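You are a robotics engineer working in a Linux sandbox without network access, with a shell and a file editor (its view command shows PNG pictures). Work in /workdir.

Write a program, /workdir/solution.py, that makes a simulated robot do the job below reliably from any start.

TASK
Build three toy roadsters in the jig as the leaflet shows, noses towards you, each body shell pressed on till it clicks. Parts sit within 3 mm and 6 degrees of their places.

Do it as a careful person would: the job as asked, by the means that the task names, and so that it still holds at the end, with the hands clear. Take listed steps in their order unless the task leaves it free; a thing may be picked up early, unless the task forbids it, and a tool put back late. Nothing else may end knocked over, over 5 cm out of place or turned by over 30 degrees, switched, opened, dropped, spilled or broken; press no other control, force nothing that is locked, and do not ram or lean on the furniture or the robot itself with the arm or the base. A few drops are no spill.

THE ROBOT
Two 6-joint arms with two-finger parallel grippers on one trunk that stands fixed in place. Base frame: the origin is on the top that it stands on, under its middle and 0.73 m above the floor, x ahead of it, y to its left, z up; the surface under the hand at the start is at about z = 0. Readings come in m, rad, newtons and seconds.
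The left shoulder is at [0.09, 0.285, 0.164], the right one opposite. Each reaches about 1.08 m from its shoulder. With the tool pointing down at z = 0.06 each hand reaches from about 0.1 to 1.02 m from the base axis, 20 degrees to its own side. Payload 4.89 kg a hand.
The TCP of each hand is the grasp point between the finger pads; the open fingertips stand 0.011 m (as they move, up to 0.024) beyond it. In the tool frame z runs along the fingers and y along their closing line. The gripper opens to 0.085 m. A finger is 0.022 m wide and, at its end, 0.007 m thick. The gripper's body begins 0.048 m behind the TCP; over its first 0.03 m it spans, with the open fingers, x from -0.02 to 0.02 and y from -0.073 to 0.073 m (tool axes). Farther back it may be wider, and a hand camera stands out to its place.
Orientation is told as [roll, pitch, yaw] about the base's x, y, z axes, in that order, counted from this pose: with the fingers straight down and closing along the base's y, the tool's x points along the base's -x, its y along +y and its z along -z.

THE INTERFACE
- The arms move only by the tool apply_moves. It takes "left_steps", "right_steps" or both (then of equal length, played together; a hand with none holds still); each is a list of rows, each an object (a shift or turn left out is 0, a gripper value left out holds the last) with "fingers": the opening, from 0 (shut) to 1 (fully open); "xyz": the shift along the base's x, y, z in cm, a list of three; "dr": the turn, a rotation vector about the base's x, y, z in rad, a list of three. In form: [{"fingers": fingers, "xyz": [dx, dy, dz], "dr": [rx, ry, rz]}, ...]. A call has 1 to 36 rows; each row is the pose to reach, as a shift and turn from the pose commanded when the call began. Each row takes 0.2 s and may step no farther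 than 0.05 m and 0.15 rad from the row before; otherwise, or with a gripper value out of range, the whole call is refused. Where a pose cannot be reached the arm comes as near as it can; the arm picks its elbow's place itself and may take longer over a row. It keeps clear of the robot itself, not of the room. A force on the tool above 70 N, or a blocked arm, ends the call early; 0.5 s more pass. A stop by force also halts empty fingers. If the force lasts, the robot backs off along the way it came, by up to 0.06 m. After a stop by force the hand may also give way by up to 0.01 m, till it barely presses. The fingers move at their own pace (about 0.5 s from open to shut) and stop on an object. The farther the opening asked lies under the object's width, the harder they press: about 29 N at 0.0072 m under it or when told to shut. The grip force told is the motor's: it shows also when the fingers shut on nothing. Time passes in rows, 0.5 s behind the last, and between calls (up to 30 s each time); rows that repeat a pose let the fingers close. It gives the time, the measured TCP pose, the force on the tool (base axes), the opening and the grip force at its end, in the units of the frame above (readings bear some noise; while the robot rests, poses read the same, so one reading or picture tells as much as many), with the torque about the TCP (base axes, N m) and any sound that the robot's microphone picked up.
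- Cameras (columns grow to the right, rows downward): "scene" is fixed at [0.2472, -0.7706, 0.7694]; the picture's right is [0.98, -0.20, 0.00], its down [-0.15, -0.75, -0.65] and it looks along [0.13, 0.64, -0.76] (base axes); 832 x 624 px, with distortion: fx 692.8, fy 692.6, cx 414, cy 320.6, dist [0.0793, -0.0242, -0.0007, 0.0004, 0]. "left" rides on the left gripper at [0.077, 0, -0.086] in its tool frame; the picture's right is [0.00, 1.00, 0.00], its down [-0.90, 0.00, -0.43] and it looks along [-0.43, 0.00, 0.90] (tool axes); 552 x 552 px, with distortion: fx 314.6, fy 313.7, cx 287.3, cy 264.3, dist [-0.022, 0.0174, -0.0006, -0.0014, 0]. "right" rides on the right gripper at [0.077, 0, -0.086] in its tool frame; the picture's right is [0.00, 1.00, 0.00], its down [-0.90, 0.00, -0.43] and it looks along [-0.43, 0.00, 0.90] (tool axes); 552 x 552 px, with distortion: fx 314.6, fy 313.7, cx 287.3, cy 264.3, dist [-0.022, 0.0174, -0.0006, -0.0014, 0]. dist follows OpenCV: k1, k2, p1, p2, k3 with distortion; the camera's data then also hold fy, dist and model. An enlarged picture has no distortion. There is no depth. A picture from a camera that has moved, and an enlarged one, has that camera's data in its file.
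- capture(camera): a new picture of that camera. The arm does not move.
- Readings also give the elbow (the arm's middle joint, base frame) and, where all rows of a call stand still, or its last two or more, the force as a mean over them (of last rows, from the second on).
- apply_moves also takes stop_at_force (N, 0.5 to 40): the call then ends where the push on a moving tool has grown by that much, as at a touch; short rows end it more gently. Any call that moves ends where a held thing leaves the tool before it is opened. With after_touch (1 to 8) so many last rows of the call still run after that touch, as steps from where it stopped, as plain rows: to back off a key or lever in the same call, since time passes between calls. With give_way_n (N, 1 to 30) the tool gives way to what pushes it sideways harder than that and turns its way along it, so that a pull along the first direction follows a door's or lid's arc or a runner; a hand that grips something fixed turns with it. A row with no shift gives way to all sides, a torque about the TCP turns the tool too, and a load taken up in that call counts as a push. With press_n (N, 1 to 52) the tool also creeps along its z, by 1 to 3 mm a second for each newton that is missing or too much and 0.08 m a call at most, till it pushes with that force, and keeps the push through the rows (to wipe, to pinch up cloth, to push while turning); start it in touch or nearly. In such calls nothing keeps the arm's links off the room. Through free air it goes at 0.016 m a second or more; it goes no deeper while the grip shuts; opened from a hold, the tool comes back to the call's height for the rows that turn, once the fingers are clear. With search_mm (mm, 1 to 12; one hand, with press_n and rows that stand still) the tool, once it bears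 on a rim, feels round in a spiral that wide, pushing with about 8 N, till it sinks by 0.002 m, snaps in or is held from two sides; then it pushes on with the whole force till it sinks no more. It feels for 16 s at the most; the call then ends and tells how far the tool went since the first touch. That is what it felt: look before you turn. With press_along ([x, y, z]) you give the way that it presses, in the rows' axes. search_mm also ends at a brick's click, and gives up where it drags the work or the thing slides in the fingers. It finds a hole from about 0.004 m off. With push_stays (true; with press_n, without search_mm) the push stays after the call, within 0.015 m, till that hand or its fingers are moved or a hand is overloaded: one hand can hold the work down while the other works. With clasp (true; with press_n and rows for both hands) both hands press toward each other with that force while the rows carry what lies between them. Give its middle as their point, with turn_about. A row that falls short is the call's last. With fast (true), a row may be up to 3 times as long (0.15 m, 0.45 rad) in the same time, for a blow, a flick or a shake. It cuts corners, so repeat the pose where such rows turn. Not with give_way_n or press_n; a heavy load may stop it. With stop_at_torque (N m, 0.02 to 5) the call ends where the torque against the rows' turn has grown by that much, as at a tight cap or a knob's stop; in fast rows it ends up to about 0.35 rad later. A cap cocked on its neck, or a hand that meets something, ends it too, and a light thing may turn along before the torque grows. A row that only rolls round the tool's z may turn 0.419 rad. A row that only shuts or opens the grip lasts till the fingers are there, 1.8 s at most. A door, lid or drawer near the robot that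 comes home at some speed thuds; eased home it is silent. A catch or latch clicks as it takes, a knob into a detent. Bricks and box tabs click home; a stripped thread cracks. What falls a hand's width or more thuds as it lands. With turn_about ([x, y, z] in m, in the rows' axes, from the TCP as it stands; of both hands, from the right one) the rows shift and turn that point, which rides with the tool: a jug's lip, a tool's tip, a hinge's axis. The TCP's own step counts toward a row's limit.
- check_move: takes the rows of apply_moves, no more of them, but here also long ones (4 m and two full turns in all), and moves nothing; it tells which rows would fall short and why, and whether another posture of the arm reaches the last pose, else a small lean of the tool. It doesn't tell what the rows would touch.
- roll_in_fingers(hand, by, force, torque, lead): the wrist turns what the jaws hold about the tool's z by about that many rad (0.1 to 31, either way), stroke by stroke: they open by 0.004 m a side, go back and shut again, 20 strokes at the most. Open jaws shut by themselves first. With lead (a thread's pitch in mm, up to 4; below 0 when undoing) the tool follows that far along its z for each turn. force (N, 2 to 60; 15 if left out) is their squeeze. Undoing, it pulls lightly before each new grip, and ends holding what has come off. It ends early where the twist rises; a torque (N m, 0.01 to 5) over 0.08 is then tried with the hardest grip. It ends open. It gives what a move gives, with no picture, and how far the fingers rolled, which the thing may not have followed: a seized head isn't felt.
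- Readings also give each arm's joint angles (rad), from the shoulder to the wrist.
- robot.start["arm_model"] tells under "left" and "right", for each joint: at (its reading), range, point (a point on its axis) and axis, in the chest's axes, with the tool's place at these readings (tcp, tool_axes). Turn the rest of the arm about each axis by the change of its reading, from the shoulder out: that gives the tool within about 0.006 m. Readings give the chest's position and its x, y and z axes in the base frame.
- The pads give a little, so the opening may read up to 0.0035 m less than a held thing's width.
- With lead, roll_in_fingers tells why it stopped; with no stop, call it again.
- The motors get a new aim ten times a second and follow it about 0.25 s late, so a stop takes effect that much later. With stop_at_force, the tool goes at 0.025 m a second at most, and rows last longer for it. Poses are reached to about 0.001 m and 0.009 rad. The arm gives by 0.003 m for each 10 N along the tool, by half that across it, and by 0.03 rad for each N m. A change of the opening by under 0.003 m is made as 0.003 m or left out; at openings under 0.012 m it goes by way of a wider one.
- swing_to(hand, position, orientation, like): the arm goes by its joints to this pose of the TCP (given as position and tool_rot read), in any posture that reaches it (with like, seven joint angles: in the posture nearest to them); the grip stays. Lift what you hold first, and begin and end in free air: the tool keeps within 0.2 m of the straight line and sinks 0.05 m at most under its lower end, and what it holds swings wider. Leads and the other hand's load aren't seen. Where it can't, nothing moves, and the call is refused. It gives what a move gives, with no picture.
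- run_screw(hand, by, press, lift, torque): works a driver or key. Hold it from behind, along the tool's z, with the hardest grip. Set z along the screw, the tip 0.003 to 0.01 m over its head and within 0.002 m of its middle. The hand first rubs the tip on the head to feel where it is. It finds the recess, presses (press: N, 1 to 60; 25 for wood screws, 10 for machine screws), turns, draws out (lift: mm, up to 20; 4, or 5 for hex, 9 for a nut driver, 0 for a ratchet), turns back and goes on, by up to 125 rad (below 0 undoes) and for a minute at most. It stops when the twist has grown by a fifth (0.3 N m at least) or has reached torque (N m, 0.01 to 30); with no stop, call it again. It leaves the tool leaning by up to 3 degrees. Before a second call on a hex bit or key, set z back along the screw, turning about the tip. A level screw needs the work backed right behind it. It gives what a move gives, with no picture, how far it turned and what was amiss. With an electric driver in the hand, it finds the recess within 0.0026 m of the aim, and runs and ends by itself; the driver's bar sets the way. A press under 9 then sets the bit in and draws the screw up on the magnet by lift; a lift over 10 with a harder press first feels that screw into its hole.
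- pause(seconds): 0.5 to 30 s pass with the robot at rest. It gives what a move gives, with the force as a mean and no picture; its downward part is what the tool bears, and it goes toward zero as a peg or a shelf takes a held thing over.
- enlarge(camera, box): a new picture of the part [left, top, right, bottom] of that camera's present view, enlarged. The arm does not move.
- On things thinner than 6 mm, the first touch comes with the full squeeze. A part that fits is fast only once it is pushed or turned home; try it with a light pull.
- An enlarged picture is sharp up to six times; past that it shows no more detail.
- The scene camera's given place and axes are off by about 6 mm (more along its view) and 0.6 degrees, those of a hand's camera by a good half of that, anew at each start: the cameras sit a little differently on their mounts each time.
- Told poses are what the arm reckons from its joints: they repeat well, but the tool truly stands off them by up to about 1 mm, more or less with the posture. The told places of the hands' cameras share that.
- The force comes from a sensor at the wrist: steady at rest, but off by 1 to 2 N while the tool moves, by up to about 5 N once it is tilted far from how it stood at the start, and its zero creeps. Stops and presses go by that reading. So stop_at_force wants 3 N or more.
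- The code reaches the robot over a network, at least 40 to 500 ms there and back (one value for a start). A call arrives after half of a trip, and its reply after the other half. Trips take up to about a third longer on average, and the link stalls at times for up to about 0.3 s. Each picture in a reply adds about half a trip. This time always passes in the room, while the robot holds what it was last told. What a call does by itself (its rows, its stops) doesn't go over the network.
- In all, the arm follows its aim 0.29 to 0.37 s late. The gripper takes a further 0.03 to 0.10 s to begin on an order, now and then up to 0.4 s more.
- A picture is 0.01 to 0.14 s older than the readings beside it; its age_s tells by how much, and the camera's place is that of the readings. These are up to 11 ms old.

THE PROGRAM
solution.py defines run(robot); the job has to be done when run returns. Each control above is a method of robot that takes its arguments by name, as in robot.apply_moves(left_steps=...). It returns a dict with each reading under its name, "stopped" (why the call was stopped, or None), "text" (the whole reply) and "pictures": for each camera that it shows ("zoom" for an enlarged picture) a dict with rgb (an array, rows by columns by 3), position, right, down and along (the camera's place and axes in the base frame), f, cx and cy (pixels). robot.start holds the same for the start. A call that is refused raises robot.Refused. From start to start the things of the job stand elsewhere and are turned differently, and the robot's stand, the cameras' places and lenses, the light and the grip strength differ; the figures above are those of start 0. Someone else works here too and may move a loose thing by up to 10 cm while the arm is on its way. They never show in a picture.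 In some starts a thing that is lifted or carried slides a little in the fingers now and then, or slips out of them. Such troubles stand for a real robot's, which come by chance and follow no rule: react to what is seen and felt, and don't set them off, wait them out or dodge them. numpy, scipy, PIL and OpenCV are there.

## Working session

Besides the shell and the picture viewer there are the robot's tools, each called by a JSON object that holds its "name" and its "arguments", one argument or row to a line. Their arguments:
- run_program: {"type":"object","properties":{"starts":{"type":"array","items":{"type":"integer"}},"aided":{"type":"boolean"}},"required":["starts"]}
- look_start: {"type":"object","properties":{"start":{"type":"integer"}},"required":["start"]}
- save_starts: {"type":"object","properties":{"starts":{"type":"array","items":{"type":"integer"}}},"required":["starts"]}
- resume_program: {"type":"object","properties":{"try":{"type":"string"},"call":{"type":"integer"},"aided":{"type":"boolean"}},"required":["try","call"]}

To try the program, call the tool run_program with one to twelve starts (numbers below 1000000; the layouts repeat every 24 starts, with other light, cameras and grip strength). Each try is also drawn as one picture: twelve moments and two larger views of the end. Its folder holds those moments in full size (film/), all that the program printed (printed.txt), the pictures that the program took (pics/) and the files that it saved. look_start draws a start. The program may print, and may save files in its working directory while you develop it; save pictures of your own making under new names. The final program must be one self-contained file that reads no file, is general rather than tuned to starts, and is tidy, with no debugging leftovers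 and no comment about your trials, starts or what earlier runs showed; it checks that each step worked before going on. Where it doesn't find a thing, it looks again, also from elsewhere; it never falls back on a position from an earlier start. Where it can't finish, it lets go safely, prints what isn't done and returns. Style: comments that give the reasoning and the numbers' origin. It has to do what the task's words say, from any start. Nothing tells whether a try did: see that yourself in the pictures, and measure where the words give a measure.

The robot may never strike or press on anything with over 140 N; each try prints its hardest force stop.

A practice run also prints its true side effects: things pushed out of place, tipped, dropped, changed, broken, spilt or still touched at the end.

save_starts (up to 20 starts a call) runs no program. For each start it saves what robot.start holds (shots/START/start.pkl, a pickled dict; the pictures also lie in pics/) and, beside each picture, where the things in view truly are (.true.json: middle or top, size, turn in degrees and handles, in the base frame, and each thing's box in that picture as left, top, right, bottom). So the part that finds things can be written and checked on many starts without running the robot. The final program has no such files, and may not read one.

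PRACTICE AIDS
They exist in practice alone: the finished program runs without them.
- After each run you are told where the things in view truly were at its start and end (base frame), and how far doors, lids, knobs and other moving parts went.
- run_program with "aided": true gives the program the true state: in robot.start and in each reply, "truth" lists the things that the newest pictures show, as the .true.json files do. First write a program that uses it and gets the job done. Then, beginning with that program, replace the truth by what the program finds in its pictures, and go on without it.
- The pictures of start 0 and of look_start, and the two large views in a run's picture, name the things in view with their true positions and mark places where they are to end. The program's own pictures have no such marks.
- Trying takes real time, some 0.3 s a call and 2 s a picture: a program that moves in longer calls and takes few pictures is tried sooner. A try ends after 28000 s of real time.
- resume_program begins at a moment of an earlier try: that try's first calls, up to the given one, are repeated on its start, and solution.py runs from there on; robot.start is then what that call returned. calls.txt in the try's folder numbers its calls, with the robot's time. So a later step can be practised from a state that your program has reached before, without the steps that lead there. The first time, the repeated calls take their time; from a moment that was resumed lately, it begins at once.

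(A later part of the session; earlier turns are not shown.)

```bash
cd /workdir; cat w/src/70_handling.py; cat w/off.py w/lg.sh w/t4.py w/t6.py
```

```text
# ---------------------------------------------------------------- picking up and putting in

HOVER = 0.07    # this far above its grip, a part is in the middle of the hand's picture
SEEN = 0.5      # the least support of a part that is where it is believed to be
SQUEEZE = 8 * MM    # the fingers press their hardest from 7.2 mm under a thing's width

Grip = collections.namedtuple("Grip", "cost arm part hold gap")


def finger_room(pose, gap, things):
    """How far fingers and camera are from the things."""
    points = apply(pose, hand_shape(round(gap / MM)).points)
    camera = apply(pose, CAMERA_BALL[None, :3])
    near = [thing for thing in things if np.linalg.norm(thing.middle - pose[:3, 3]) < 0.25]
    return min([1.0] + [min(thing.distance(points).min(), thing.distance(camera)[0] - CAMERA_BALL[3])
                        for thing in near])


def grips(bench, part, seat):
    """The ways to hold a part that leave room both where it lies and in its seat."""
    kind = part.kind
    neighbours = [thing for thing in bench.loose + bench.assembly if thing is not part]
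    for arm, flip, lean in itertools.product(bench.arms, (0, np.pi), (0, 10, 20, 30, 42, -12, -25)):
        # A leaning pad's lower corner, 11 mm from its middle, takes the place of its tip.
        hold = (shift(z=kind.tips + 11 * MM * abs(np.sin(lean * DEG))) @ turn(z=flip)
                @ turn(y=lean * DEG) @ TOOL_DOWN @ shift(z=-tip_reach(kind.width)))
        room = min(bench.room(arm, shift(z=height) @ pose @ hold)
                   for pose in (part.pose, seat) for height in (0, HOVER))
        if room < 0:
            continue
        for spare in (12, 8, 5):
            gap = kind.width + spare * MM
            if finger_room(part.pose @ hold, gap, neighbours) > 1.5 * MM:
                # Upright fingers hold best; next come room to spare, a short reach, and keeping on.
                cost = (abs(lean) / 10 + (lean < 0) + 100 * max(0.02 - room, 0) + (12 - spare) / 4
                        + 2 * np.linalg.norm(part.middle - arm.base) + 0.5 * arm.resting + 0.1 * flip)
                yield Grip(cost, arm, part, hold, gap)
                break


def locate(bench, arm, part):
    """Look at a part from close by; gives it as it fits best near its place, either way round."""
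    screens = [thing for thing in bench.loose + bench.assembly + bench.fixtures if thing is not part
               and np.linalg.norm(thing.middle - part.middle) < thing.shape.radius + 0.1]
    view = arm.look(np.concatenate([part.corners + offset for offset in grid(0.012, 0.012, 0.012)]))
    poses = [turned(part.pose, (angle + flip) * DEG) for angle in (-8, -4, 0, 4, 8) for flip in (0, 180)]
    doubt = spread(3, 3, 3, 3, 0.01, 4) if part.kind is AXLE else spread(3, 3, 1, 0.5, 0.5, 4)
    seen = best_fit(view, part, poses[::1 + (part.kind is AXLE)], grid(0.012, 0.012, 1.5 * MM), 1.5 * MM, doubt, screens, 6)
    note("locate", view, [seen], part.kind.name, six(seen.pose), six(inverse(part.pose) @ seen.pose))
    return seen


def reach_for(bench, kind, seat):
    """Bring a hand over the part of that kind that is easiest to take; gives the grip."""
    parts = [part for part in bench.loose if part.kind is kind]
    for grip in sorted((grip for part in parts for grip in grips(bench, part, seat)), key=lambda grip: grip.cost):
        bench.make_way(grip.arm)
        pose = grip.part.pose @ grip.hold
        note("grip", None, [], grip.arm.name, grip.cost, six(grip.hold @ TOOL_DOWN), grip.gap / MM, six(grip.part.pose))
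        if bench.go(grip.arm, shift(z=HOVER) @ pose, gap=grip.gap, onward=[pose]):
            return grip
    raise Trouble(f"no {kind.name} can be reached")


def pick(bench, kind, seat):
    """Take a part; gives the arm, and the part's pose in its tool frame."""
    _, arm, part, hold, gap = reach_for(bench, kind, seat)
    seen = locate(bench, arm, part)
    if seen.merit < SEEN:
        bench.loose.remove(part)
        raise Trouble(f"the {kind.name} is no longer where it was")
    reversed_ = seen.pose[:3, 0] @ part.pose[:3, 0] < 0
    part.pose, part.merit = seen.pose, 1.0
    if reversed_:
        return pick(bench, kind, seat)
    pose = part.pose @ hold
    arm.move(shift(z=0.03) @ pose)
    if arm.feel(pose, 6):
        arm.move(shift(z=HOVER) @ arm.aim)
        raise Trouble(f"the fingers met something beside the {kind.name}")
    arm.set_gap(kind.width - SQUEEZE)
    note("closed", None, [], arm.gap / MM, six(inverse(pose) @ arm.pose), arm.reply[arm.name + "_ft_force"], arm.reply[arm.name + "_gripper_force"])
    if not holds(arm, kind):
        arm.set_gap(gap)
        arm.move(shift(z=HOVER) @ arm.aim)
        raise Trouble(f"the fingers did not get hold of the {kind.name}")
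    bench.loose.remove(part)
    # The closing fingers centre the part and square it; only x, z and pitch stay as they were.
    offset = hold @ inverse(arm.pose) @ part.pose
    return arm, inverse(hold) @ shift(offset[0, 3], 0, offset[2, 3]) @ turn(y=rotation_vector(offset)[1])


def holds(arm, kind):
    """The pads give by up to 3.5 mm; empty fingers go on to the opening asked for."""
    return -5 * MM < arm.gap - kind.width < 3 * MM


def refit_assembly(bench, view, screens=()):
    """Move the jig and all in it to where this view sees them: the arm's errors vary with its posture."""
    jig = bench.assembly[0]
    motion = align([view], bench.assembly, jig.pose, spread(1, 1, 0.5, 0.1, 0.1, 0.3), (2, 1.5, 1, 0.7, 0.6), screens)
    for thing in bench.assembly:
        thing.pose = motion @ thing.pose


def refit_held(view, part):
    """The part as it now sits in the fingers, between which it may have slid or tipped."""
    pitches = (0,) if part.kind is AXLE else range(-12, 13, 3)
    poses = [part.pose @ turn(y=pitch * DEG) for pitch in pitches]
    shifts = grid(0.008, 0.006, MM)[:, [0, 2, 1]] @ part.pose[:3, :3].T
    doubt = spread(2, 0.5, 1, 0.7, 0.01 if part.kind is AXLE else 2, 0.7)
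    stayed = best_fit(view, part, [part.pose], np.zeros((1, 3)), MM, doubt)
    slid = best_fit(view, part, poses, shifts, MM, doubt)
    note("held", None, [], stayed.merit, six(inverse(part.pose) @ stayed.pose), slid.merit, six(inverse(part.pose) @ slid.pose))
    return slid if slid.merit > stayed.merit + 0.05 else stayed


def put(bench, arm, kind, held, base, seat):
    """Carry the held part to its seat on the base, and lower it till it bears."""
    def over_seat(height):
        return shift(z=height) @ base.pose @ seat @ inverse(held)

    if not bench.go(arm, over_seat(kind.entry + 0.008), onward=[over_seat(0)]):
        raise Trouble(f"there is no way to the jig with the {kind.name}")
    for attempt in range(6):
        part = kind.at(arm.pose @ held)
        view = arm.look(np.concatenate([part.corners, apply(base.pose @ seat, grid(0.04, 0.04, 0.04))]))
        part = refit_held(view, kind.at(view.hand.pose @ held))
        held = inverse(view.hand.pose) @ part.pose
        refit_assembly(bench, view, [part])
        note("over", view, [part, *bench.assembly][:2], six(inverse(base.pose @ seat) @ part.pose), 'jig', six(bench.assembly[0].pose))
        arm.move(over_seat(kind.entry))
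        if attempt == 0:
            continue
        note("entry", None, [], six(inverse(base.pose @ seat) @ arm.pose @ held))
        arm.feel(over_seat(-5 * MM), 8)
        miss = inverse(base.pose @ seat) @ arm.pose @ held
        note("touch", None, [], six(miss), arm.reply[arm.name + "_ft_force"], arm.reply["stopped"])
        if kind is SHELL:
            note("text", None, [], arm.reply["text"])
            arm.follow([arm.aim] * 10, press_n=30, press_along=[0, 0, -1])
            note("press", None, [], six(inverse(base.pose @ seat) @ arm.pose @ held), arm.reply["text"], list(arm.reply))
            break
        if miss[2, 3] < 1.0 * MM:
            break
        arm.move(over_seat(kind.entry + 0.003))
    part = kind.at(arm.pose @ held)
    arm.set_gap(kind.width + 8 * MM)
    arm.move(shift(z=0.05) @ arm.aim)
    view = arm.look(np.concatenate([part.corners, apply(base.pose @ seat, grid(0.06, 0.06, 0.06))]))
    refit_assembly(bench, view, [part])
    part.pose = base.pose @ seat
    doubt = spread(1, 1, 1, 1, 0.01 if kind is AXLE else 1, 1)
    part = best_fit(view, part, [part.pose], grid(0.003, 0.003, MM), MM, doubt, bench.assembly)
    note("seated", view, [part, *bench.assembly], six(inverse(base.pose @ seat) @ part.pose), 'jig', six(bench.assembly[0].pose))
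    bench.assembly.append(part)
    return part


def run(robot):
    bench = Bench(robot)
    find_leaflet(bench)
    find_jig(bench)
    for arm in bench.arms:
        calibrate(bench, arm)
        for place in SURVEY[:4]:
            if place[1] * arm.side > 0:
                survey(bench, place, KINDS)
    jig = bench.assembly[0]
    cars = []
    for kind in KINDS:
        for nest in range(3):
            for seat in kind.seats:
                base = jig if kind is CHASSIS else cars[nest]
                if kind is CHASSIS:
                    seat = shift(y=(nest - 1) * NEST_PITCH * MM) @ seat
                for attempt in range(4):
                    try:
                        for place in SURVEY:
                            if not any(part.kind is kind for part in bench.loose):
                                survey(bench, place, [kind])
                        arm, held = pick(bench, kind, base.pose @ seat)
                        break
                    except Trouble as trouble:
                        print(trouble)
                cars.append(put(bench, arm, kind, held, base, seat))
import pickle,sys,time,glob,json
for f in sorted(glob.glob('/workdir/w/src/*.py')): exec(compile(open(f).read(),f,'exec'))
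sys.path.insert(0,'/workdir/w'); from mont import mont
from PIL import Image
np.set_printoptions(suppress=True,precision=2,linewidth=200)
TOLD=shift(.077,0,-.086)@turn(y=-25.5*DEG)@turn(z=np.pi/2)
KIND={k.name:k for k in (CHASSIS,AXLE,TUB,SHELL)}
def six(p): return np.concatenate([p[:3,3]/MM,rotation_vector(p)/DEG])
def note(*a): pass
def rundir(r): return sorted(glob.glob(f'/workdir/runs/{r}'))[0]
class Run:
    def __init__(s,r):
        s.d=rundir(r); s.log=pickle.load(open(s.d+'/log.pkl','rb')); s.pics=sorted(glob.glob(s.d+'/pics/*_zoom.png'),key=lambda p:int(p.split('/')[-1].split('_')[0]))
    def view(s,n,mount=None):
        e=s.log[n]; f=f"{s.d}/v{e['pic']}.jpg"
        rgb=np.array(Image.open(f if glob.glob(f) else s.pics[e['pic']]).convert('RGB'))
        return View(dict(rgb=rgb,f=e['f'],cx=e['centre'][0],cy=e['centre'][1]),Thing(hand_shape(round(e['gap']/MM)),e['tool']),inverse(e['tool'])@e['camera'] if mount is None else mount)
    def things(s,n): return [KIND[k].at(p) if k in KIND else Thing(JIG if k=='jig' else LEAFLET,p) for k,p in s.log[n]['things']]
def draw(v,things,label='',im=None,col=None,r=10):
    if im is None: im=v.image.astype(np.uint8)
    for i,t in enumerate(things):
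        pts=v.outline([t],[o for o in things if o is not t])[0]
        for u in v.project(pts): cv2.circle(im,tuple((u*16).astype(int)),r,col or ((0,255,0) if t.kind else (0,255,255)),-1,cv2.LINE_AA,4)
    cv2.putText(im,label,(4,18),0,.6,(255,0,0),2)
    return im
if __name__=='__main__':
    R=Run(sys.argv[1]); ns=[]
    for a in sys.argv[2:]:
        ns+=list(range(int(a.split('-')[0]),int(a.split('-')[-1])+1))
    ims=[draw(R.view(n),R.things(n),f"{n} {R.log[n]['tag']}") for n in ns if n<len(R.log) and 'pic' in R.log[n]]
    c=2 if len(ims)<=4 else 3 if len(ims)<=9 else 4
    mont(ims,'/workdir/w/a.png',c,1 if c<4 else .75)
#!/bin/bash
# usage: lg.sh run pattern
grep -E "$2" /workdir/runs/$1/printed.txt | sed 's/np.float64//g; s/  */ /g; s/\[ /[/g; s/stopped in row.*the force on the tool changed.*/STOP/' | cut -c1-${3:-170}
exec(open('/workdir/w/off.py').read().split("if __name__")[0])
def truth(s):
    out=[]
    for c in ('scene','left','right'):
        for t in json.load(open(f'/workdir/shots/{s}/pics/000_{c}.true.json'))['things']:
            if not any(np.allclose(t['centre'],u['centre']) for u in out): out.append(t)
    return out
class Rb: pass
def mkbench(s):
    r=Rb(); r.start=pickle.load(open(f'/workdir/shots/{s}/start.pkl','rb')); b=Bench(r)
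    for t in truth(s):
        p=shift(*t['centre'][:2])@turn(z=(t['yaw']+90)*DEG)
        if 'leaflet' in t['name']: b.fixtures.append(Thing(LEAFLET,p@shift(-.0965)))
        for k in KINDS:
            if k.name in t['name']: b.loose.append(k.at(shift(z=.013*(k is AXLE))@p))
    return b
if __name__=='__main__':
  for s in range(24):
    b=mkbench(s); line=[]
    for p in b.loose:
        g=sorted(grips(b,p,shift(.28,0,.016)),key=lambda g:g.cost)
        if not g: line.append(f'{p.kind.name[-4:]}{p.pose[:2,3]} NONE')
        elif g[0].cost>.4 or g[0].arm.side*p.pose[1,3]<0: line.append(f'{p.kind.name[-4:]}{p.pose[:2,3]} {g[0].arm.name[0]} c{g[0].cost:.1f} n{len(g)}')
    print(s,len(b.loose),'; '.join(line))
exec(open('/workdir/w/off.py').read().split("if __name__")[0])
rng=np.random.default_rng(0)
def fit(view,part,count=8):
    pitches = (0,) if part.kind is AXLE else range(-30, 31, 2)
    poses = [part.pose @ turn(y=pitch * DEG) for pitch in pitches]
    shifts = grid(0.012, 0.008, .8*MM)[:, [0, 2, 1]] @ part.pose[:3, :3].T
    doubt = spread(3, 0.5, 3, 0.7, 0.01 if part.kind is AXLE else 4, 0.7)
    return best_fit(view, part, poses, shifts, .8*MM, doubt,count=count)
for r in ('010_start16','010_start40','009_start0','009_start16'):
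    R=Run(r); seen=collections.Counter()
    for n,e in enumerate(R.log):
        if 'pic' in e and e['tag'] in ('closed','carried','lean closed','lean carried','over'):
            v=R.view(n); p=R.things(n)[0]; seen[p.kind]+=1
            if r<'010' and (seen[p.kind]>6 or seen[p.kind]%2): continue
            if p.kind is SHELL: p.shape=shell_shape(round(e['gap']/p.kind.width,2))
            out=[]; t=time.time()
            for k in range(2):
                q=p.at(p.pose@shift(rng.uniform(-.007,.007),0,rng.uniform(-.004,.004))@turn(y=0 if p.kind is AXLE else rng.uniform(-15,15)*DEG))
                f=fit(v,q); d=six(inverse(p.pose)@f.pose); out.append('%.2f [%5.2f %5.2f %5.1f]'%(f.merit,d[0],d[2],d[4]))
            print(r,n,p.kind.name[-5:],e['tag'],'%.2f'%v.support([p]),*out,'%.1fs'%((time.time()-t)/2))
```

View /workdir/start0/pics/000_scene.png

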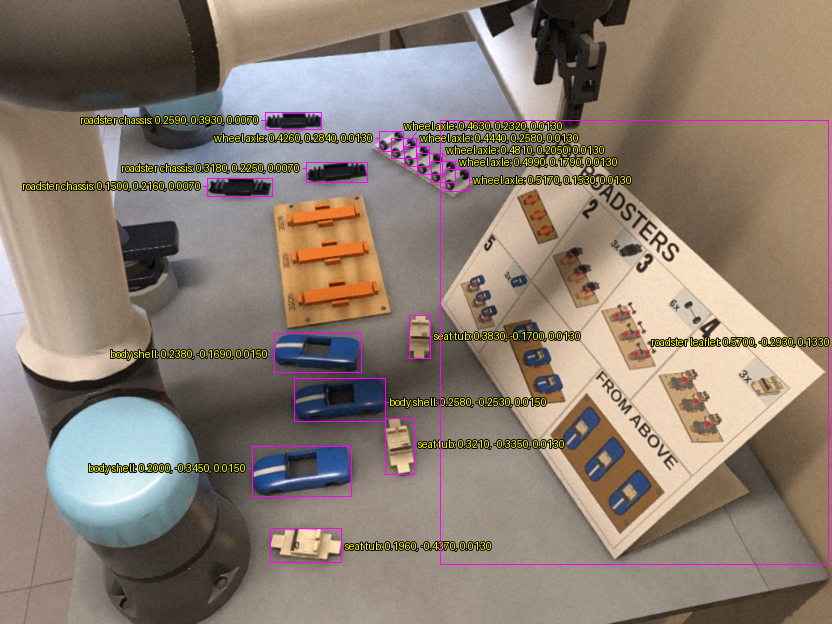

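```bash
cd /workdir; ls runs runs/009_start0 runs/009_start0/film; nproc; free -g; cat w/t3.py; cat w/probe.py | head -60; w/lg.sh 009_start0 '.' 200 | head -80
```

```text
runs:
003_start7
004_start7
005_start7
006_start9
007_start16
008_start0
008_start16
008_start21
009_start0
009_start16
010_start16
010_start40

runs/009_start0:
calls.txt
film
film.png
log.pkl
pics
printed.txt
solution.py

runs/009_start0/film:
00_0s.png
01_28s.png
02_71s.png
03_112s.png
04_155s.png
05_200s.png
06_248s.png
07_310s.png
08_385s.png
09_481s.png
10_599s.png
11_712s.png
2
               total        used        free      shared  buff/cache   available
Mem:               3           0           3           0           0           3
Swap:              0           0           0
exec(open('/workdir/w/off.py').read().split("if __name__")[0])
def truth(s):
    out=[]
    for c in ('scene','left','right'):
        for t in json.load(open(f'shots/{s}/pics/000_{c}.true.json'))['things']:
            if not any(np.allclose(t['centre'],u['centre']) for u in out): out.append(t)
    return out
for r,s in (('008_start0',0),('008_start21',21)):
    R=Run(r); T=truth(s)
    fixed=[Thing(stand_shape(),np.eye(4))]+[Thing(pedestal_shape(),shift(.06,q*.42)) for q in (1,-1)]+R.things(1)
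    for n in (8,9,15,16):
        v=R.view(n); jig=R.things(n)[0]
        for k in KIND.values():
            t=time.time()
            ms=scan(v,k.shape,[turn(z=a*DEG)@shift(z=.012*(k is AXLE)) for a in range(0,180 if k is AXLE else 360,6)],3*MM,fixed+[jig],6 if k is AXLE else 3); t=time.time()-t
            line=[]
            for sc,p in ms[:12]:
                if sc<.2: break
                th=k.at(p); th.pose=align([v],[th],p,spread(4,4,2,.3,.3,5),(3,3,2,1.5))@p; su=v.support([th]); w=v.outline([th])[2].sum()
                near=[u for u in T if np.linalg.norm(np.array(u['centre'][:2])-th.pose[:2,3])<.005 and k.name in u['name']]
                tag='' if not near else '*' if k is AXLE or abs(wrap(heading(th.pose)-(near[0]['yaw']+90)*DEG))<.1 else '~'
                line.append(f'{tag}{sc*100:.0f}/{su*100:.0f}/{w:.0f}')
            print(r,n,k.name[:4],'%.1fs'%t,' '.join(line))


def run(robot):
    bench = Bench(robot)
    find_leaflet(bench)
    find_jig(bench)
    R, L = bench.arms
    calibrate(bench, R)
    bench.arms = [R]
    survey(bench, SURVEY[0], [SHELL, TUB])
    for kind, spot in ((SHELL, shift(.45, 0.03)), (TUB, shift(.45, 0.03))):
        arm, held = pick(bench, kind, spot)
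        home = arm.aim
        def inhand(tag):
            part = kind.at(arm.pose @ held)
            v = arm.look(part.corners); part = kind.at(v.hand.pose @ held)
            note(tag, v, [part], six(part.pose)); refit_held(v, part)
        inhand('closed')
        arm.move(shift(z=.03) @ arm.aim); inhand('lifted')
        bench.go(arm, shift(z=.01) @ spot @ inverse(held)); inhand('carried')
        arm.feel(shift(z=.0005) @ spot @ inverse(held), 4)
        arm.set_gap(.085); inhand('open')
        part = kind.at(spot)
        for yaw, leans in ((0, (-45, -15, 35)), (-45, (-25,)), (-90, (-45, 10)), (45, (10,)), (90, (-50, -20)), (135, (-25,)), (180, (-45, -15, 35))):
            for lean in leans:
                if bench.face(arm, part.middle, 0.15, (yaw,), (lean,)):
                    note('round', arm.look(part.corners), [part], yaw, lean)
        bench.go(arm, shift(z=.03) @ spot @ inverse(held), gap=kind.width + .012)
        lean = 30
        hold = shift(z=kind.tips + 11 * MM * abs(np.sin(lean * DEG))) @ turn(y=lean * DEG) @ TOOL_DOWN @ shift(z=-tip_reach(kind.width))
        arm.move(shift(z=.02) @ spot @ hold); arm.feel(spot @ hold, 5)
        home = home @ held
        held = inverse(hold)
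        inhand('lean open'); arm.set_gap(kind.width - SQUEEZE); inhand('lean closed')
        arm.move(shift(z=.03) @ arm.aim); inhand('lean lifted')
        bench.go(arm, shift(z=.01) @ home @ hold); inhand('lean carried')
        arm.feel(shift(z=.0005) @ home @ hold, 4); arm.set_gap(kind.width + .01); arm.move(shift(z=.06) @ arm.aim)
[0 9s] leaflet [0.96] ((0.8735838243562929), array([481.29, -315. , -0.96, -0.5 , 0.03, 13.62]))
[1 17s] leaflet [] None
[2 33s] jig [0.84] 0.84 [281.32 17.86 -2.84 -0.06 -0.27 0.23]
[3 48s] calibrate [0.92]
[4 51s] calibrate [0.86]
[5 57s] calibrate [0.96]
[6 62s] calibrate [0.87]
[7 62s] mount right [1.82 -2.03 -2.49 -0.04 -0.28 0.14] [281.91 20.12 0. 0. 0. -0.19] 0.09
[8 86s] survey [0.87, 0.91, 0.69, 0.75, 0.69] [('hell', (0.71)), ('hell', (0.71)), ('hell', (0.6)), (' tub', (0.58)), (' tub', (0.56))]
[9 112s] survey [0.45, 0.67, 0.31, 0.0, 0.69, 0.57] [('hell', (0.71)), ('hell', (0.71)), ('hell', (0.6)), (' tub', (0.58)), (' tub', (0.58)), (' tub', (0.48))]
[10 128s] calibrate [0.91]
[11 132s] calibrate [0.92]
[12 137s] calibrate [0.92]
[13 142s] calibrate [0.93]
[14 142s] mount left [0.38 -0.16 -3.07 -0.22 0.07 0.36] [282.34 19.45 0. 0. 0. -0.07] 0.1
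[15 162s] survey [0.0, 0.0, 0.0, 0.69, 0.0, 0.0, 0.65, 0.65, 0.81, 0.0, 0.61] [('hell', (0.71)), ('hell', (0.71)), ('hell', (0.6)), ('ssis', (0.59)), (' tub', (0.58)), (' tub', (0.58)), ('ssis', (0.52
[16 186s] survey [0.0, 0.0, 0.0, 0.68, 0.0, 0.0, 0.0, 0.0, 0.76, 0.0, 0.29, 0.69, 0.59, 0.69, 0.58] [('hell', (0.71)), ('hell', (0.71)), ('hell', (0.6)), ('ssis', (0.59)), (' tub', (0.58)), (' tub', (
[17 186s] grip left 0.72 [0. 0. 26.5 0. 0. 0. ] 48.0 [318.65 224.65 -0. -0.04 -0.01 -1.68]
[18 198s] locate [0.85] chassis [319.26 224.67 0.11 -0.18 -0.04 -1.67] [0.61 0.03 0.11 -0.14 -0.03 0.01]
[19 205s] closed 35.9 [0.04 -0.05 0.21 0.23 -0.07 -0.06] [-0.9, -0.5, 0.9] 29.0
[20 211s] held 0.94 [0.42 0.07 -0.7 -0.12 -0.32 -0.1 ] 0.95 [0.52 0.06 -0.87 -0.08 -0.47 -0.1 ]
[21 212s] over [0.94, 0.98] [0.28 0.05 12.4 -0.3 -0.17 0.04] jig [282.45 19.41 0.08 -0.02 0.01 -0.09]
[22 214s] held 0.94 [0.1 -0.04 -0.15 -0.02 -0.16 -0.02] 0.94 [-0.46 -0.02 0.72 -0.08 0.5 -0.07]
[23 214s] over [0.94, 0.96] [0.83 0.03 5.1 -0.33 -0.31 0.05] jig [282.12 19.19 0.01 -0.03 0.03 -0.12]
[24 216s] entry [0.64 0.32 5.1 0.28 0.08 -0. ]
[25 219s] touch [-0.16 0.22 0.3 0.28 0.08 -0. ] [0.0, -0.8, 1.0] STOP
[26 223s] seated [0.84, 0.96] [-0.41 -0.19 0.05 -0.35 -0.02 -0.03] jig [282.3 19.38 0.31 -0.05 0.08 -0.01]
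[27 227s] grip right 1.82 [0. 0. 26.5 0. 0. 0. ] 48.0 [150.85 215.25 -0.2 0.02 -0.05 -12.78]
[28 234s] locate [0.82] chassis [151. 215.27 -0.04 -0.31 0.02 -13.26] [0.14 0.05 0.16 -0.34 0.04 -0.48]
[29 241s] closed 35.9 [-0.15 0.12 -0.14 -0.14 -0.1 0.26] [-0.1, -0.1, 1.1] 28.3
[30 247s] held 0.9 [0.32 0.01 -0.52 0.11 -0.58 0.18] 0.9 [0.37 0.01 -0.61 0.09 -0.62 0.18]
[31 247s] over [0.9, 0.95] [0.22 -1.15 12.71 0.08 -0.39 0.25] jig [282.08 20.2 0.13 -0.05 0.09 -0.09]
[32 250s] held 0.9 [0.03 -0. -0.05 -0.03 -0.03 0. ] 0.9 [-0.13 0.02 0.24 0.02 0.12 -0. ]
[33 250s] over [0.9, 0.89] [-0.67 0.31 5.45 0.03 -0.43 0.3 ] jig [282.3 20.13 -0.16 -0.05 0.11 -0.13]
[34 252s] entry [0.26 0.06 5.45 0.13 0.12 -0.21]
[35 255s] touch [0.62 0.32 -0.45 0.24 -0.39 -0.21] [-0.6, 0.4, 0.9] STOP
[36 260s] seated [0.8, 0.93, 0.52] [0.8 0.36 -0.35 -0.2 -0.51 -0.23] jig [281.86 19.97 0.2 -0.04 0.09 -0.21]
[37 260s] grip right 1.32 [0. 0. 26.5 0. 0. 0. ] 48.0 [150.85 215.25 -0.2 0.02 -0.05 -12.78]
[38 264s] locate [0.0] chassis [156.75 212.28 -0.21 0.02 -0.05 -16.94] [6.42 -1.59 -0.01 -0. -0. -4.16]
the chassis is no longer where it was
[39 275s] survey [0.87, 0.88, 0.7, 0.74, 0.59, 0.0, 0.4, 0.0, 0.0, 0.0, 0.0, 0.0] [('hell', (0.71)), ('hell', (0.71)), ('hell', (0.6)), (' tub', (0.58)), (' tub', (0.58)), ('axle', (0.64)), (' tub', (
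[40 286s] survey [0.23, 0.51, 0.32, 0.0, 0.67, 0.0, 0.57, 0.0, 0.0, 0.0, 0.0, 0.0] [('hell', (0.71)), ('hell', (0.71)), ('hell', (0.6)), (' tub', (0.58)), (' tub', (0.58)), ('axle', (0.64)), (' tub', 
[41 303s] survey [0.0, 0.0, 0.0, 0.0, 0.0, 0.74, 0.0, 0.56, 0.6, 0.0, 0.0, 0.0, 0.0] [('hell', (0.71)), ('hell', (0.71)), ('hell', (0.6)), (' tub', (0.58)), (' tub', (0.58)), ('axle', (0.64)), (' tub'
[42 311s] grip right 2.2 [0. 0. 26.5 0. 0. 0. ] 48.0 [260.82 392.25 -1.81 -0.03 -0.01 171.77]
[43 318s] locate [0.86] chassis [259.67 392.73 -0.27 -0.02 0.37 -8.66] [1.21 -0.31 1.54 -0.6 -0.09 179.57]
[44 318s] grip right 1.7 [0. 0. 26.5 0. 0. 0. ] 48.0 [259.67 392.73 -0.27 -0.02 0.37 -8.66]
[45 321s] grip right 2.02 [0. 0. 26.5 0. 0. 180. ] 48.0 [259.67 392.73 -0.27 -0.02 0.37 -8.66]
[46 326s] locate [0.86] chassis [259.59 392.62 -0. 0.03 0.52 -8.66] [-0.07 -0.11 0.27 0.04 0.15 0.01]
[47 332s] closed 35.9 [0.33 -0.26 -0.81 -0.05 -0.06 0.03] [-0.2, 0.4, 3.0] 28.2
[48 339s] held 0.91 [-0.11 -0.01 -0.39 -0.01 0.08 0.04] 0.91 [-0.11 -0.01 -0.39 -0.01 0.08 0.04]
[49 339s] over [0.91, 0.97] [-0. -0.33 12.44 0.04 0.12 0.21] jig [281.52 20.21 0.12 -0.04 0.07 -0.16]
[50 344s] held 0.92 [-0.05 -0.02 -0.03 -0.04 0.09 0.01] 0.93 [0.12 -0.01 0.15 0.02 -0.24 0.01]
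[51 344s] over [0.92, 0.95] [-0.13 -0.25 5.13 -0.02 0.21 0.27] jig [281.81 20.31 0.18 -0.03 0.08 -0.22]
[52 346s] entry [-0.15 -0.25 5.13 -0.02 0.26 0.29]
[53 348s] touch [-0.04 0.41 -0.67 -0.13 0.03 -0.22] [0.6, 0.2, 0.7] STOP
[54 354s] seated [0.84, 0.93, 0.0, 0.71] [0.19 0.27 -0.64 0.13 0.47 -0.34] jig [281.61 20.32 0.08 -0.04 0.07 -0.17]
[55 359s] grip left 1.34 [0. 0. 17.38 0. 0. 0. ] 57.5 [428.97 282.15 11.76 -0. -0. 129.89]
[56 362s] grip left 1.39 [0. 0. 17.38 0. 0. 0. ] 57.5 [445.24 257.23 12.19 -0.03 -0.06 124.37]
[57 365s] grip left 1.44 [0. 0. 17.38 0. 0. 0. ] 57.5 [462.93 230.91 11.78 -0. -0. 124.46]
[58 367s] grip left 1.49 [0. 0. 17.38 0. 0. 0. ] 57.5 [481.07 204.44 11.99 0. 0.01 124.23]
[59 370s] grip right 1.51 [0. 0. 17.38 0. 0. 0. ] 57.5 [500.79 175.9 12.76 -0. -0. 125.81]
[60 376s] locate [0.86] wheel axle [498.8 178.97 13.09 -0.47 -0.92 124.45] [3.65 -0.19 0.33 -0.84 0. -1.36]
[61 383s] closed 45.6 [-0.03 -0.27 0.27 -0.15 0.01 -0.05] [0.5, -0.3, 0.3] 28.5
[62 392s] held 0.97 [0.67 0.03 -0.38 0.26 0. -0.31] 0.99 [-0.5 0.07 1.13 0.2 0. -0.29]
[63 392s] over [0.97, 0.6] [-0.02 0.15 18.61 0.07 -0.02 -0.22] jig [282.14 20.25 -0.01 -0.06 0.08 -0.22]
[64 395s] held 0.96 [0.22 0.01 -0.26 0.12 0. -0.17] 0.97 [-0.82 0.05 1.04 0.1 0. -0.15]
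[65 395s] over [0.96, 0.64] [0.2 0.25 11.54 0.21 -0.01 -0.36] jig [282.4 20.2 -0.04 -0.09 0.08 -0.26]
[66 397s] entry [0.22 0.16 10.34 0.18 -0.07 0.09]
[67 401s] touch [0.23 0.26 -3.46 0.18 -0.07 0.09] [-1.3, -0.7, 6.9] None
[68 407s] seated [0.76, 0.96, 0.57, 0.81, 0.0] [-1.2 -0.02 -1.32 0.23 0. 0.05] jig [281.97 19.98 0.06 -0.06 0.1 0.04]
[69 412s] grip left 1.34 [0. 0. 17.38 0. 0. 0. ] 57.5 [428.97 282.15 11.76 -0. -0. 129.89]
[70 415s] grip left 1.39 [0. 0. 17.38 0. 0. 0. ] 57.5 [445.24 257.23 12.19 -0.03 -0.06 124.37]
[71 417s] grip left 1.44 [0. 0. 17.38 0. 0. 0. ] 57.5 [462.93 230.91 11.78 -0. -0. 124.46]
[72 420s] grip left 1.49 [0. 0. 17.38 0. 0. 0. ] 57.5 [481.07 204.44 11.99 0. 0.01 124.23]
[73 422s] grip right 1.54 [0. 0. 17.38 0. 0. 0. ] 57.5 [481.07 204.44 11.99 0. 0.01 124.23]
[74 426s] locate [0.92] wheel axle [480.74 205.37 13.16 -0.4 -0.75 124.24] [0.96 -0.25 1.17 -0.7 0. 0.02]
[75 433s] closed 46.0 [-0.38 0.29 -0.47 0.22 0.17 0.14] [0.4, 0.3, 0.6] 28.2
[76 442s] held 0.97 [0.4 0.03 -0.33 0.04 0. 0.01] 0.98 [2.22 -0.05 -2.73 0.02 0. 0.07]
[77 442s] over [0.97, 0.56] [0.02 0.01 19.34 -0.22 0.02 0.05] jig [282.56 19.88 -0.11 -0.02 0.07 0.05]
[78 445s] held 0.94 [0.15 0.01 -0.21 -0.04 -0. 0.01] 0.95 [1.51 -0.06 -1.99 0.06 -0. 0.05]
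```

```bash
cd /workdir; w/lg.sh 009_start0 'touch|press|seated|text' 260 | tail -40; sed -n 60,100p runs/009_start0/calls.txt | cut -c1-220
```

```text
[95 501s] seated [0.85, 0.94, 0.53, 0.53, 0.55, 0.35, 0.0] [-1.49 0.28 -1.26 -0.2 0. 0.19] jig [282.04 20.19 0.12 0.02 0.06 -0.12]
[106 539s] touch [-0.16 0.33 8.42 0.23 0.13 0.06] [1.1, 0.2, 0.8] STOP
[110 547s] touch [0.48 0.27 1.29 -0.16 -0.09 -0.12] [0.4, 0.6, 1.2] STOP
[114 555s] touch [-0.21 -0.59 1.13 -0.19 -0.16 0.13] [0.5, 0.7, 1.3] STOP
[118 563s] touch [-0.19 0.08 0.96 0.19 0.18 -0.08] [0.3, 0.8, 1.2] STOP
[119 568s] seated [0.94, 0.85, 0.5, 0.54, 0.65, 0.0, 0.83, 0.62] [-0.02 -0.34 0.55 -0.24 0. 0.54] jig [282.6 19.82 -0.27 0.13 0.15 0.01]
[130 604s] touch [-0.03 0.15 0.82 -0.16 0.02 0.21] [0.2, -0.4, 0.5] STOP
[131 609s] seated [0.94, 0.51, 0.0, 0.89, 0.79, 0.0, 0.0, 0.28, 0.0] [-0.05 -0. 0.19 -0.02 0. 0.23] jig [282.85 20.17 0.31 0.09 0.1 -0.12]
[141 644s] touch [0.58 0.13 -3.19 -0.05 -0.17 0.1 ] [-1.0, -0.3, 7.2] None
[142 648s] seated [0.76, 0.86, 0.0, 0.0, 0.8, 0.0, 0.0, 0.0, 0.63, 0.84] [1.79 0.13 -1.14 -0.03 -0. -0.06] jig [282.93 19.4 0.63 0.1 0.03 -0.02]
[151 681s] touch [0.69 0.54 2.57 0.31 0.16 -0.18] [0.7, 0.9, 0.9] STOP
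[155 688s] touch [0.05 0.3 2.38 0.14 -0.09 -0.06] [1.1, 0.5, 1.7] STOP
[159 697s] touch [-0.26 -0.1 2.31 0.13 -0.05 0.05] [0.3, 0.4, 1.0] STOP
[163 705s] touch [0.6 -0.18 1.93 -0.16 0.34 0.1 ] [0.5, 0.1, 0.6] STOP
[167 713s] touch [0.57 -0.03 2.04 0.21 -0.3 0.05] [1.3, 0.8, 1.1] STOP
[168 720s] seated [0.83, 0.47, 0.84, 0.23, 0.0, 0.16, 0.46, 0.56, 0.41, 0.0, 0.0] [-0.29 -0.13 1.15 0.07 0.09 0.63] jig [284.68 20.01 1.03 0.01 0.03 -0.2 ]
[177 748s] touch [0.83 0.15 9.15 -0. -0.08 -0.12] [0.7, -0.3, 1.0] STOP
[181 756s] touch [-0.06 -0.19 0.29 0.23 0.08 0.25] [0.7, 0.1, 1.5] STOP
[182 761s] seated [0.78, 0.48, 0.41, 0.52, 0.56, 0.4, 0.36, 0.55, 0.86, 0.5, 0.48, 0.0] [-0.34 -0.17 1.23 0.16 0.47 0.15] jig [283.48 19.99 0.56 -0.01 0.03 0.16]
[191 795s] touch [0.36 -0.21 2.54 -0.16 0.02 -0.17] [-0.6, -0.2, 1.5] STOP
[195 802s] touch [0.16 0.21 2.09 0.03 0.49 -0.2 ] [-0.4, 0.1, 0.9] STOP
[199 810s] touch [0.35 0.36 2. 0.05 -0.13 -0.02] [0.0, -0.1, 1.0] STOP
[203 818s] touch [-0.18 -0.45 2.4 0.02 0.09 0.06] [-0.2, 0.4, 2.1] STOP
[207 825s] touch [0.03 -0.17 2.23 -0.04 -0.2 0.05] [-0.1, 0.3, 1.9] STOP
[208 831s] seated [0.87, 0.93, 0.0, 0.42, 0.69, 0.0, 0.0, 0.35, 0.54, 0.86, 0.59, 0.0, 0.51] [-0.03 0.03 1.76 0.01 0.98 0.7 ] jig [282.49 19.29 0.35 0.04 -0.24 -0.08]
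[217 865s] touch [0.37 0.57 1.35 0.22 -0.28 -0.21] [0.8, 0.3, 1.6] STOP
[218 865s] text clock: 639.6
[219 870s] press [0.86 0.33 -1.86 0.1 -0.28 -0.1 ] clock: 642.4
chest axes: [[1.0, 0.0, 0.0002], [0.0, 1.0, -0.0001], [-0.0002, 0.0001, 1.0]] ['stopped', 'text', 'clock', 'left_position', 'left_tool_rot', 'left_ft_force', 'left_mean force', 'left_ft_torque', 'left_finger_gap', 'left_gripper_force', 'left_joint angles', 'le
[220 875s] seated [0.93, 0.93, 0.0, 0.56, 0.0, 0.92, 0.88, 0.75, 0.5, 0.0, 0.0, 0.47, 0.0, 0.0] [0.73 0.12 1.34 -0.2 -0.46 -0.08] jig [282.1 19.92 0.4 -0.02 -0.21 -0.24]
[229 905s] touch [0.94 0.46 0.07 0.11 -0.22 -0.04] [-0.5, -0.1, 2.1] STOP
[230 905s] text clock: 668.5
[231 912s] press [2.36 1.28 -5.65 0.51 -0.22 0.17] clock: 671.3
heard: snap ['stopped', 'text', 'clock', 'left_position', 'left_tool_rot', 'left_ft_force', 'left_mean force', 'left_ft_torque', 'left_finger_gap', 'left_gripper_force', 'left_joint angles', 'left_elbow', 'right_position', 'right_tool_rot', 'right_ft_force', '
[232 919s] seated [0.93, 0.73, 0.0, 0.0, 0.0, 0.0, 0.61, 0.93, 0.61, 0.0, 0.0, 0.0, 0.71, 0.0, 0.83] [1.5 0.06 -0.21 -0.41 -0.58 -0.19] jig [281.72 20.12 0.92 -0.01 -0.21 -0.54]
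[241 960s] touch [0.51 -0.37 -0.38 0.02 0.21 -0.1 ] [-0.7, 0.5, 1.6] STOP
[242 960s] text clock: 705.7
[243 968s] press [2.44 -0.86 -5.99 0.02 -0.19 -0.16] clock: 708.5
heard: snap ['stopped', 'text', 'clock', 'left_position', 'left_tool_rot', 'left_ft_force', 'left_mean force', 'left_ft_torque', 'left_finger_gap', 'left_gripper_force', 'left_joint angles', 'left_elbow', 'right_position', 'right_tool_rot', 'right_ft_force', '
[244 975s] seated [0.91, 0.95, 0.0, 0.0, 0.0, 0.0, 0.0, 0.46, 0.0, 0.0, 0.82, 0.0, 0.0, 0.52, 0.0, 0.66] [4.16 -0.31 0.97 -0.12 -0.26 -0.34] jig [282.22 19.29 0.28 -0.01 -0.27 -0.12]
60 149.6 s check_move
61 153.2 s apply_moves
62 153.3 s enlarge
63 154.8 s apply_moves
64 155.0 s enlarge
65 156.4 s apply_moves
66 158.5 s apply_moves
67 160.1 s apply_moves
68 161.4 s apply_moves
69 161.6 s enlarge
70 162.2 s check_move
71 166.4 s apply_moves
72 166.6 s check_move
73 171.8 s apply_moves
74 171.9 s enlarge
75 173.5 s apply_moves
76 177.5 s apply_moves
77 179.1 s apply_moves
78 179.3 s check_move
79 182.7 s apply_moves
80 182.8 s enlarge
81 184.3 s apply_moves
82 184.5 s enlarge
83 185.9 s apply_moves
84 188.0 s apply_moves
85 189.6 s apply_moves
86 190.9 s apply_moves
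87 191.1 s enlarge
88 191.7 s check_move
89 194.7 s apply_moves
90 194.9 s enlarge
91 195.4 s check_move
92 199.8 s apply_moves
93 200.0 s enlarge
94 204.6 s check_move
95 207.0 s apply_moves
96 207.1 s enlarge
97 210.5 s check_move
98 214.5 s apply_moves
99 214.7 s check_move
100 218.3 s apply_moves
```

```bash
cd /workdir; python3 w/off.py 009_start0 18 21 26 60 63 68 77 
```

```text
(no output)
```

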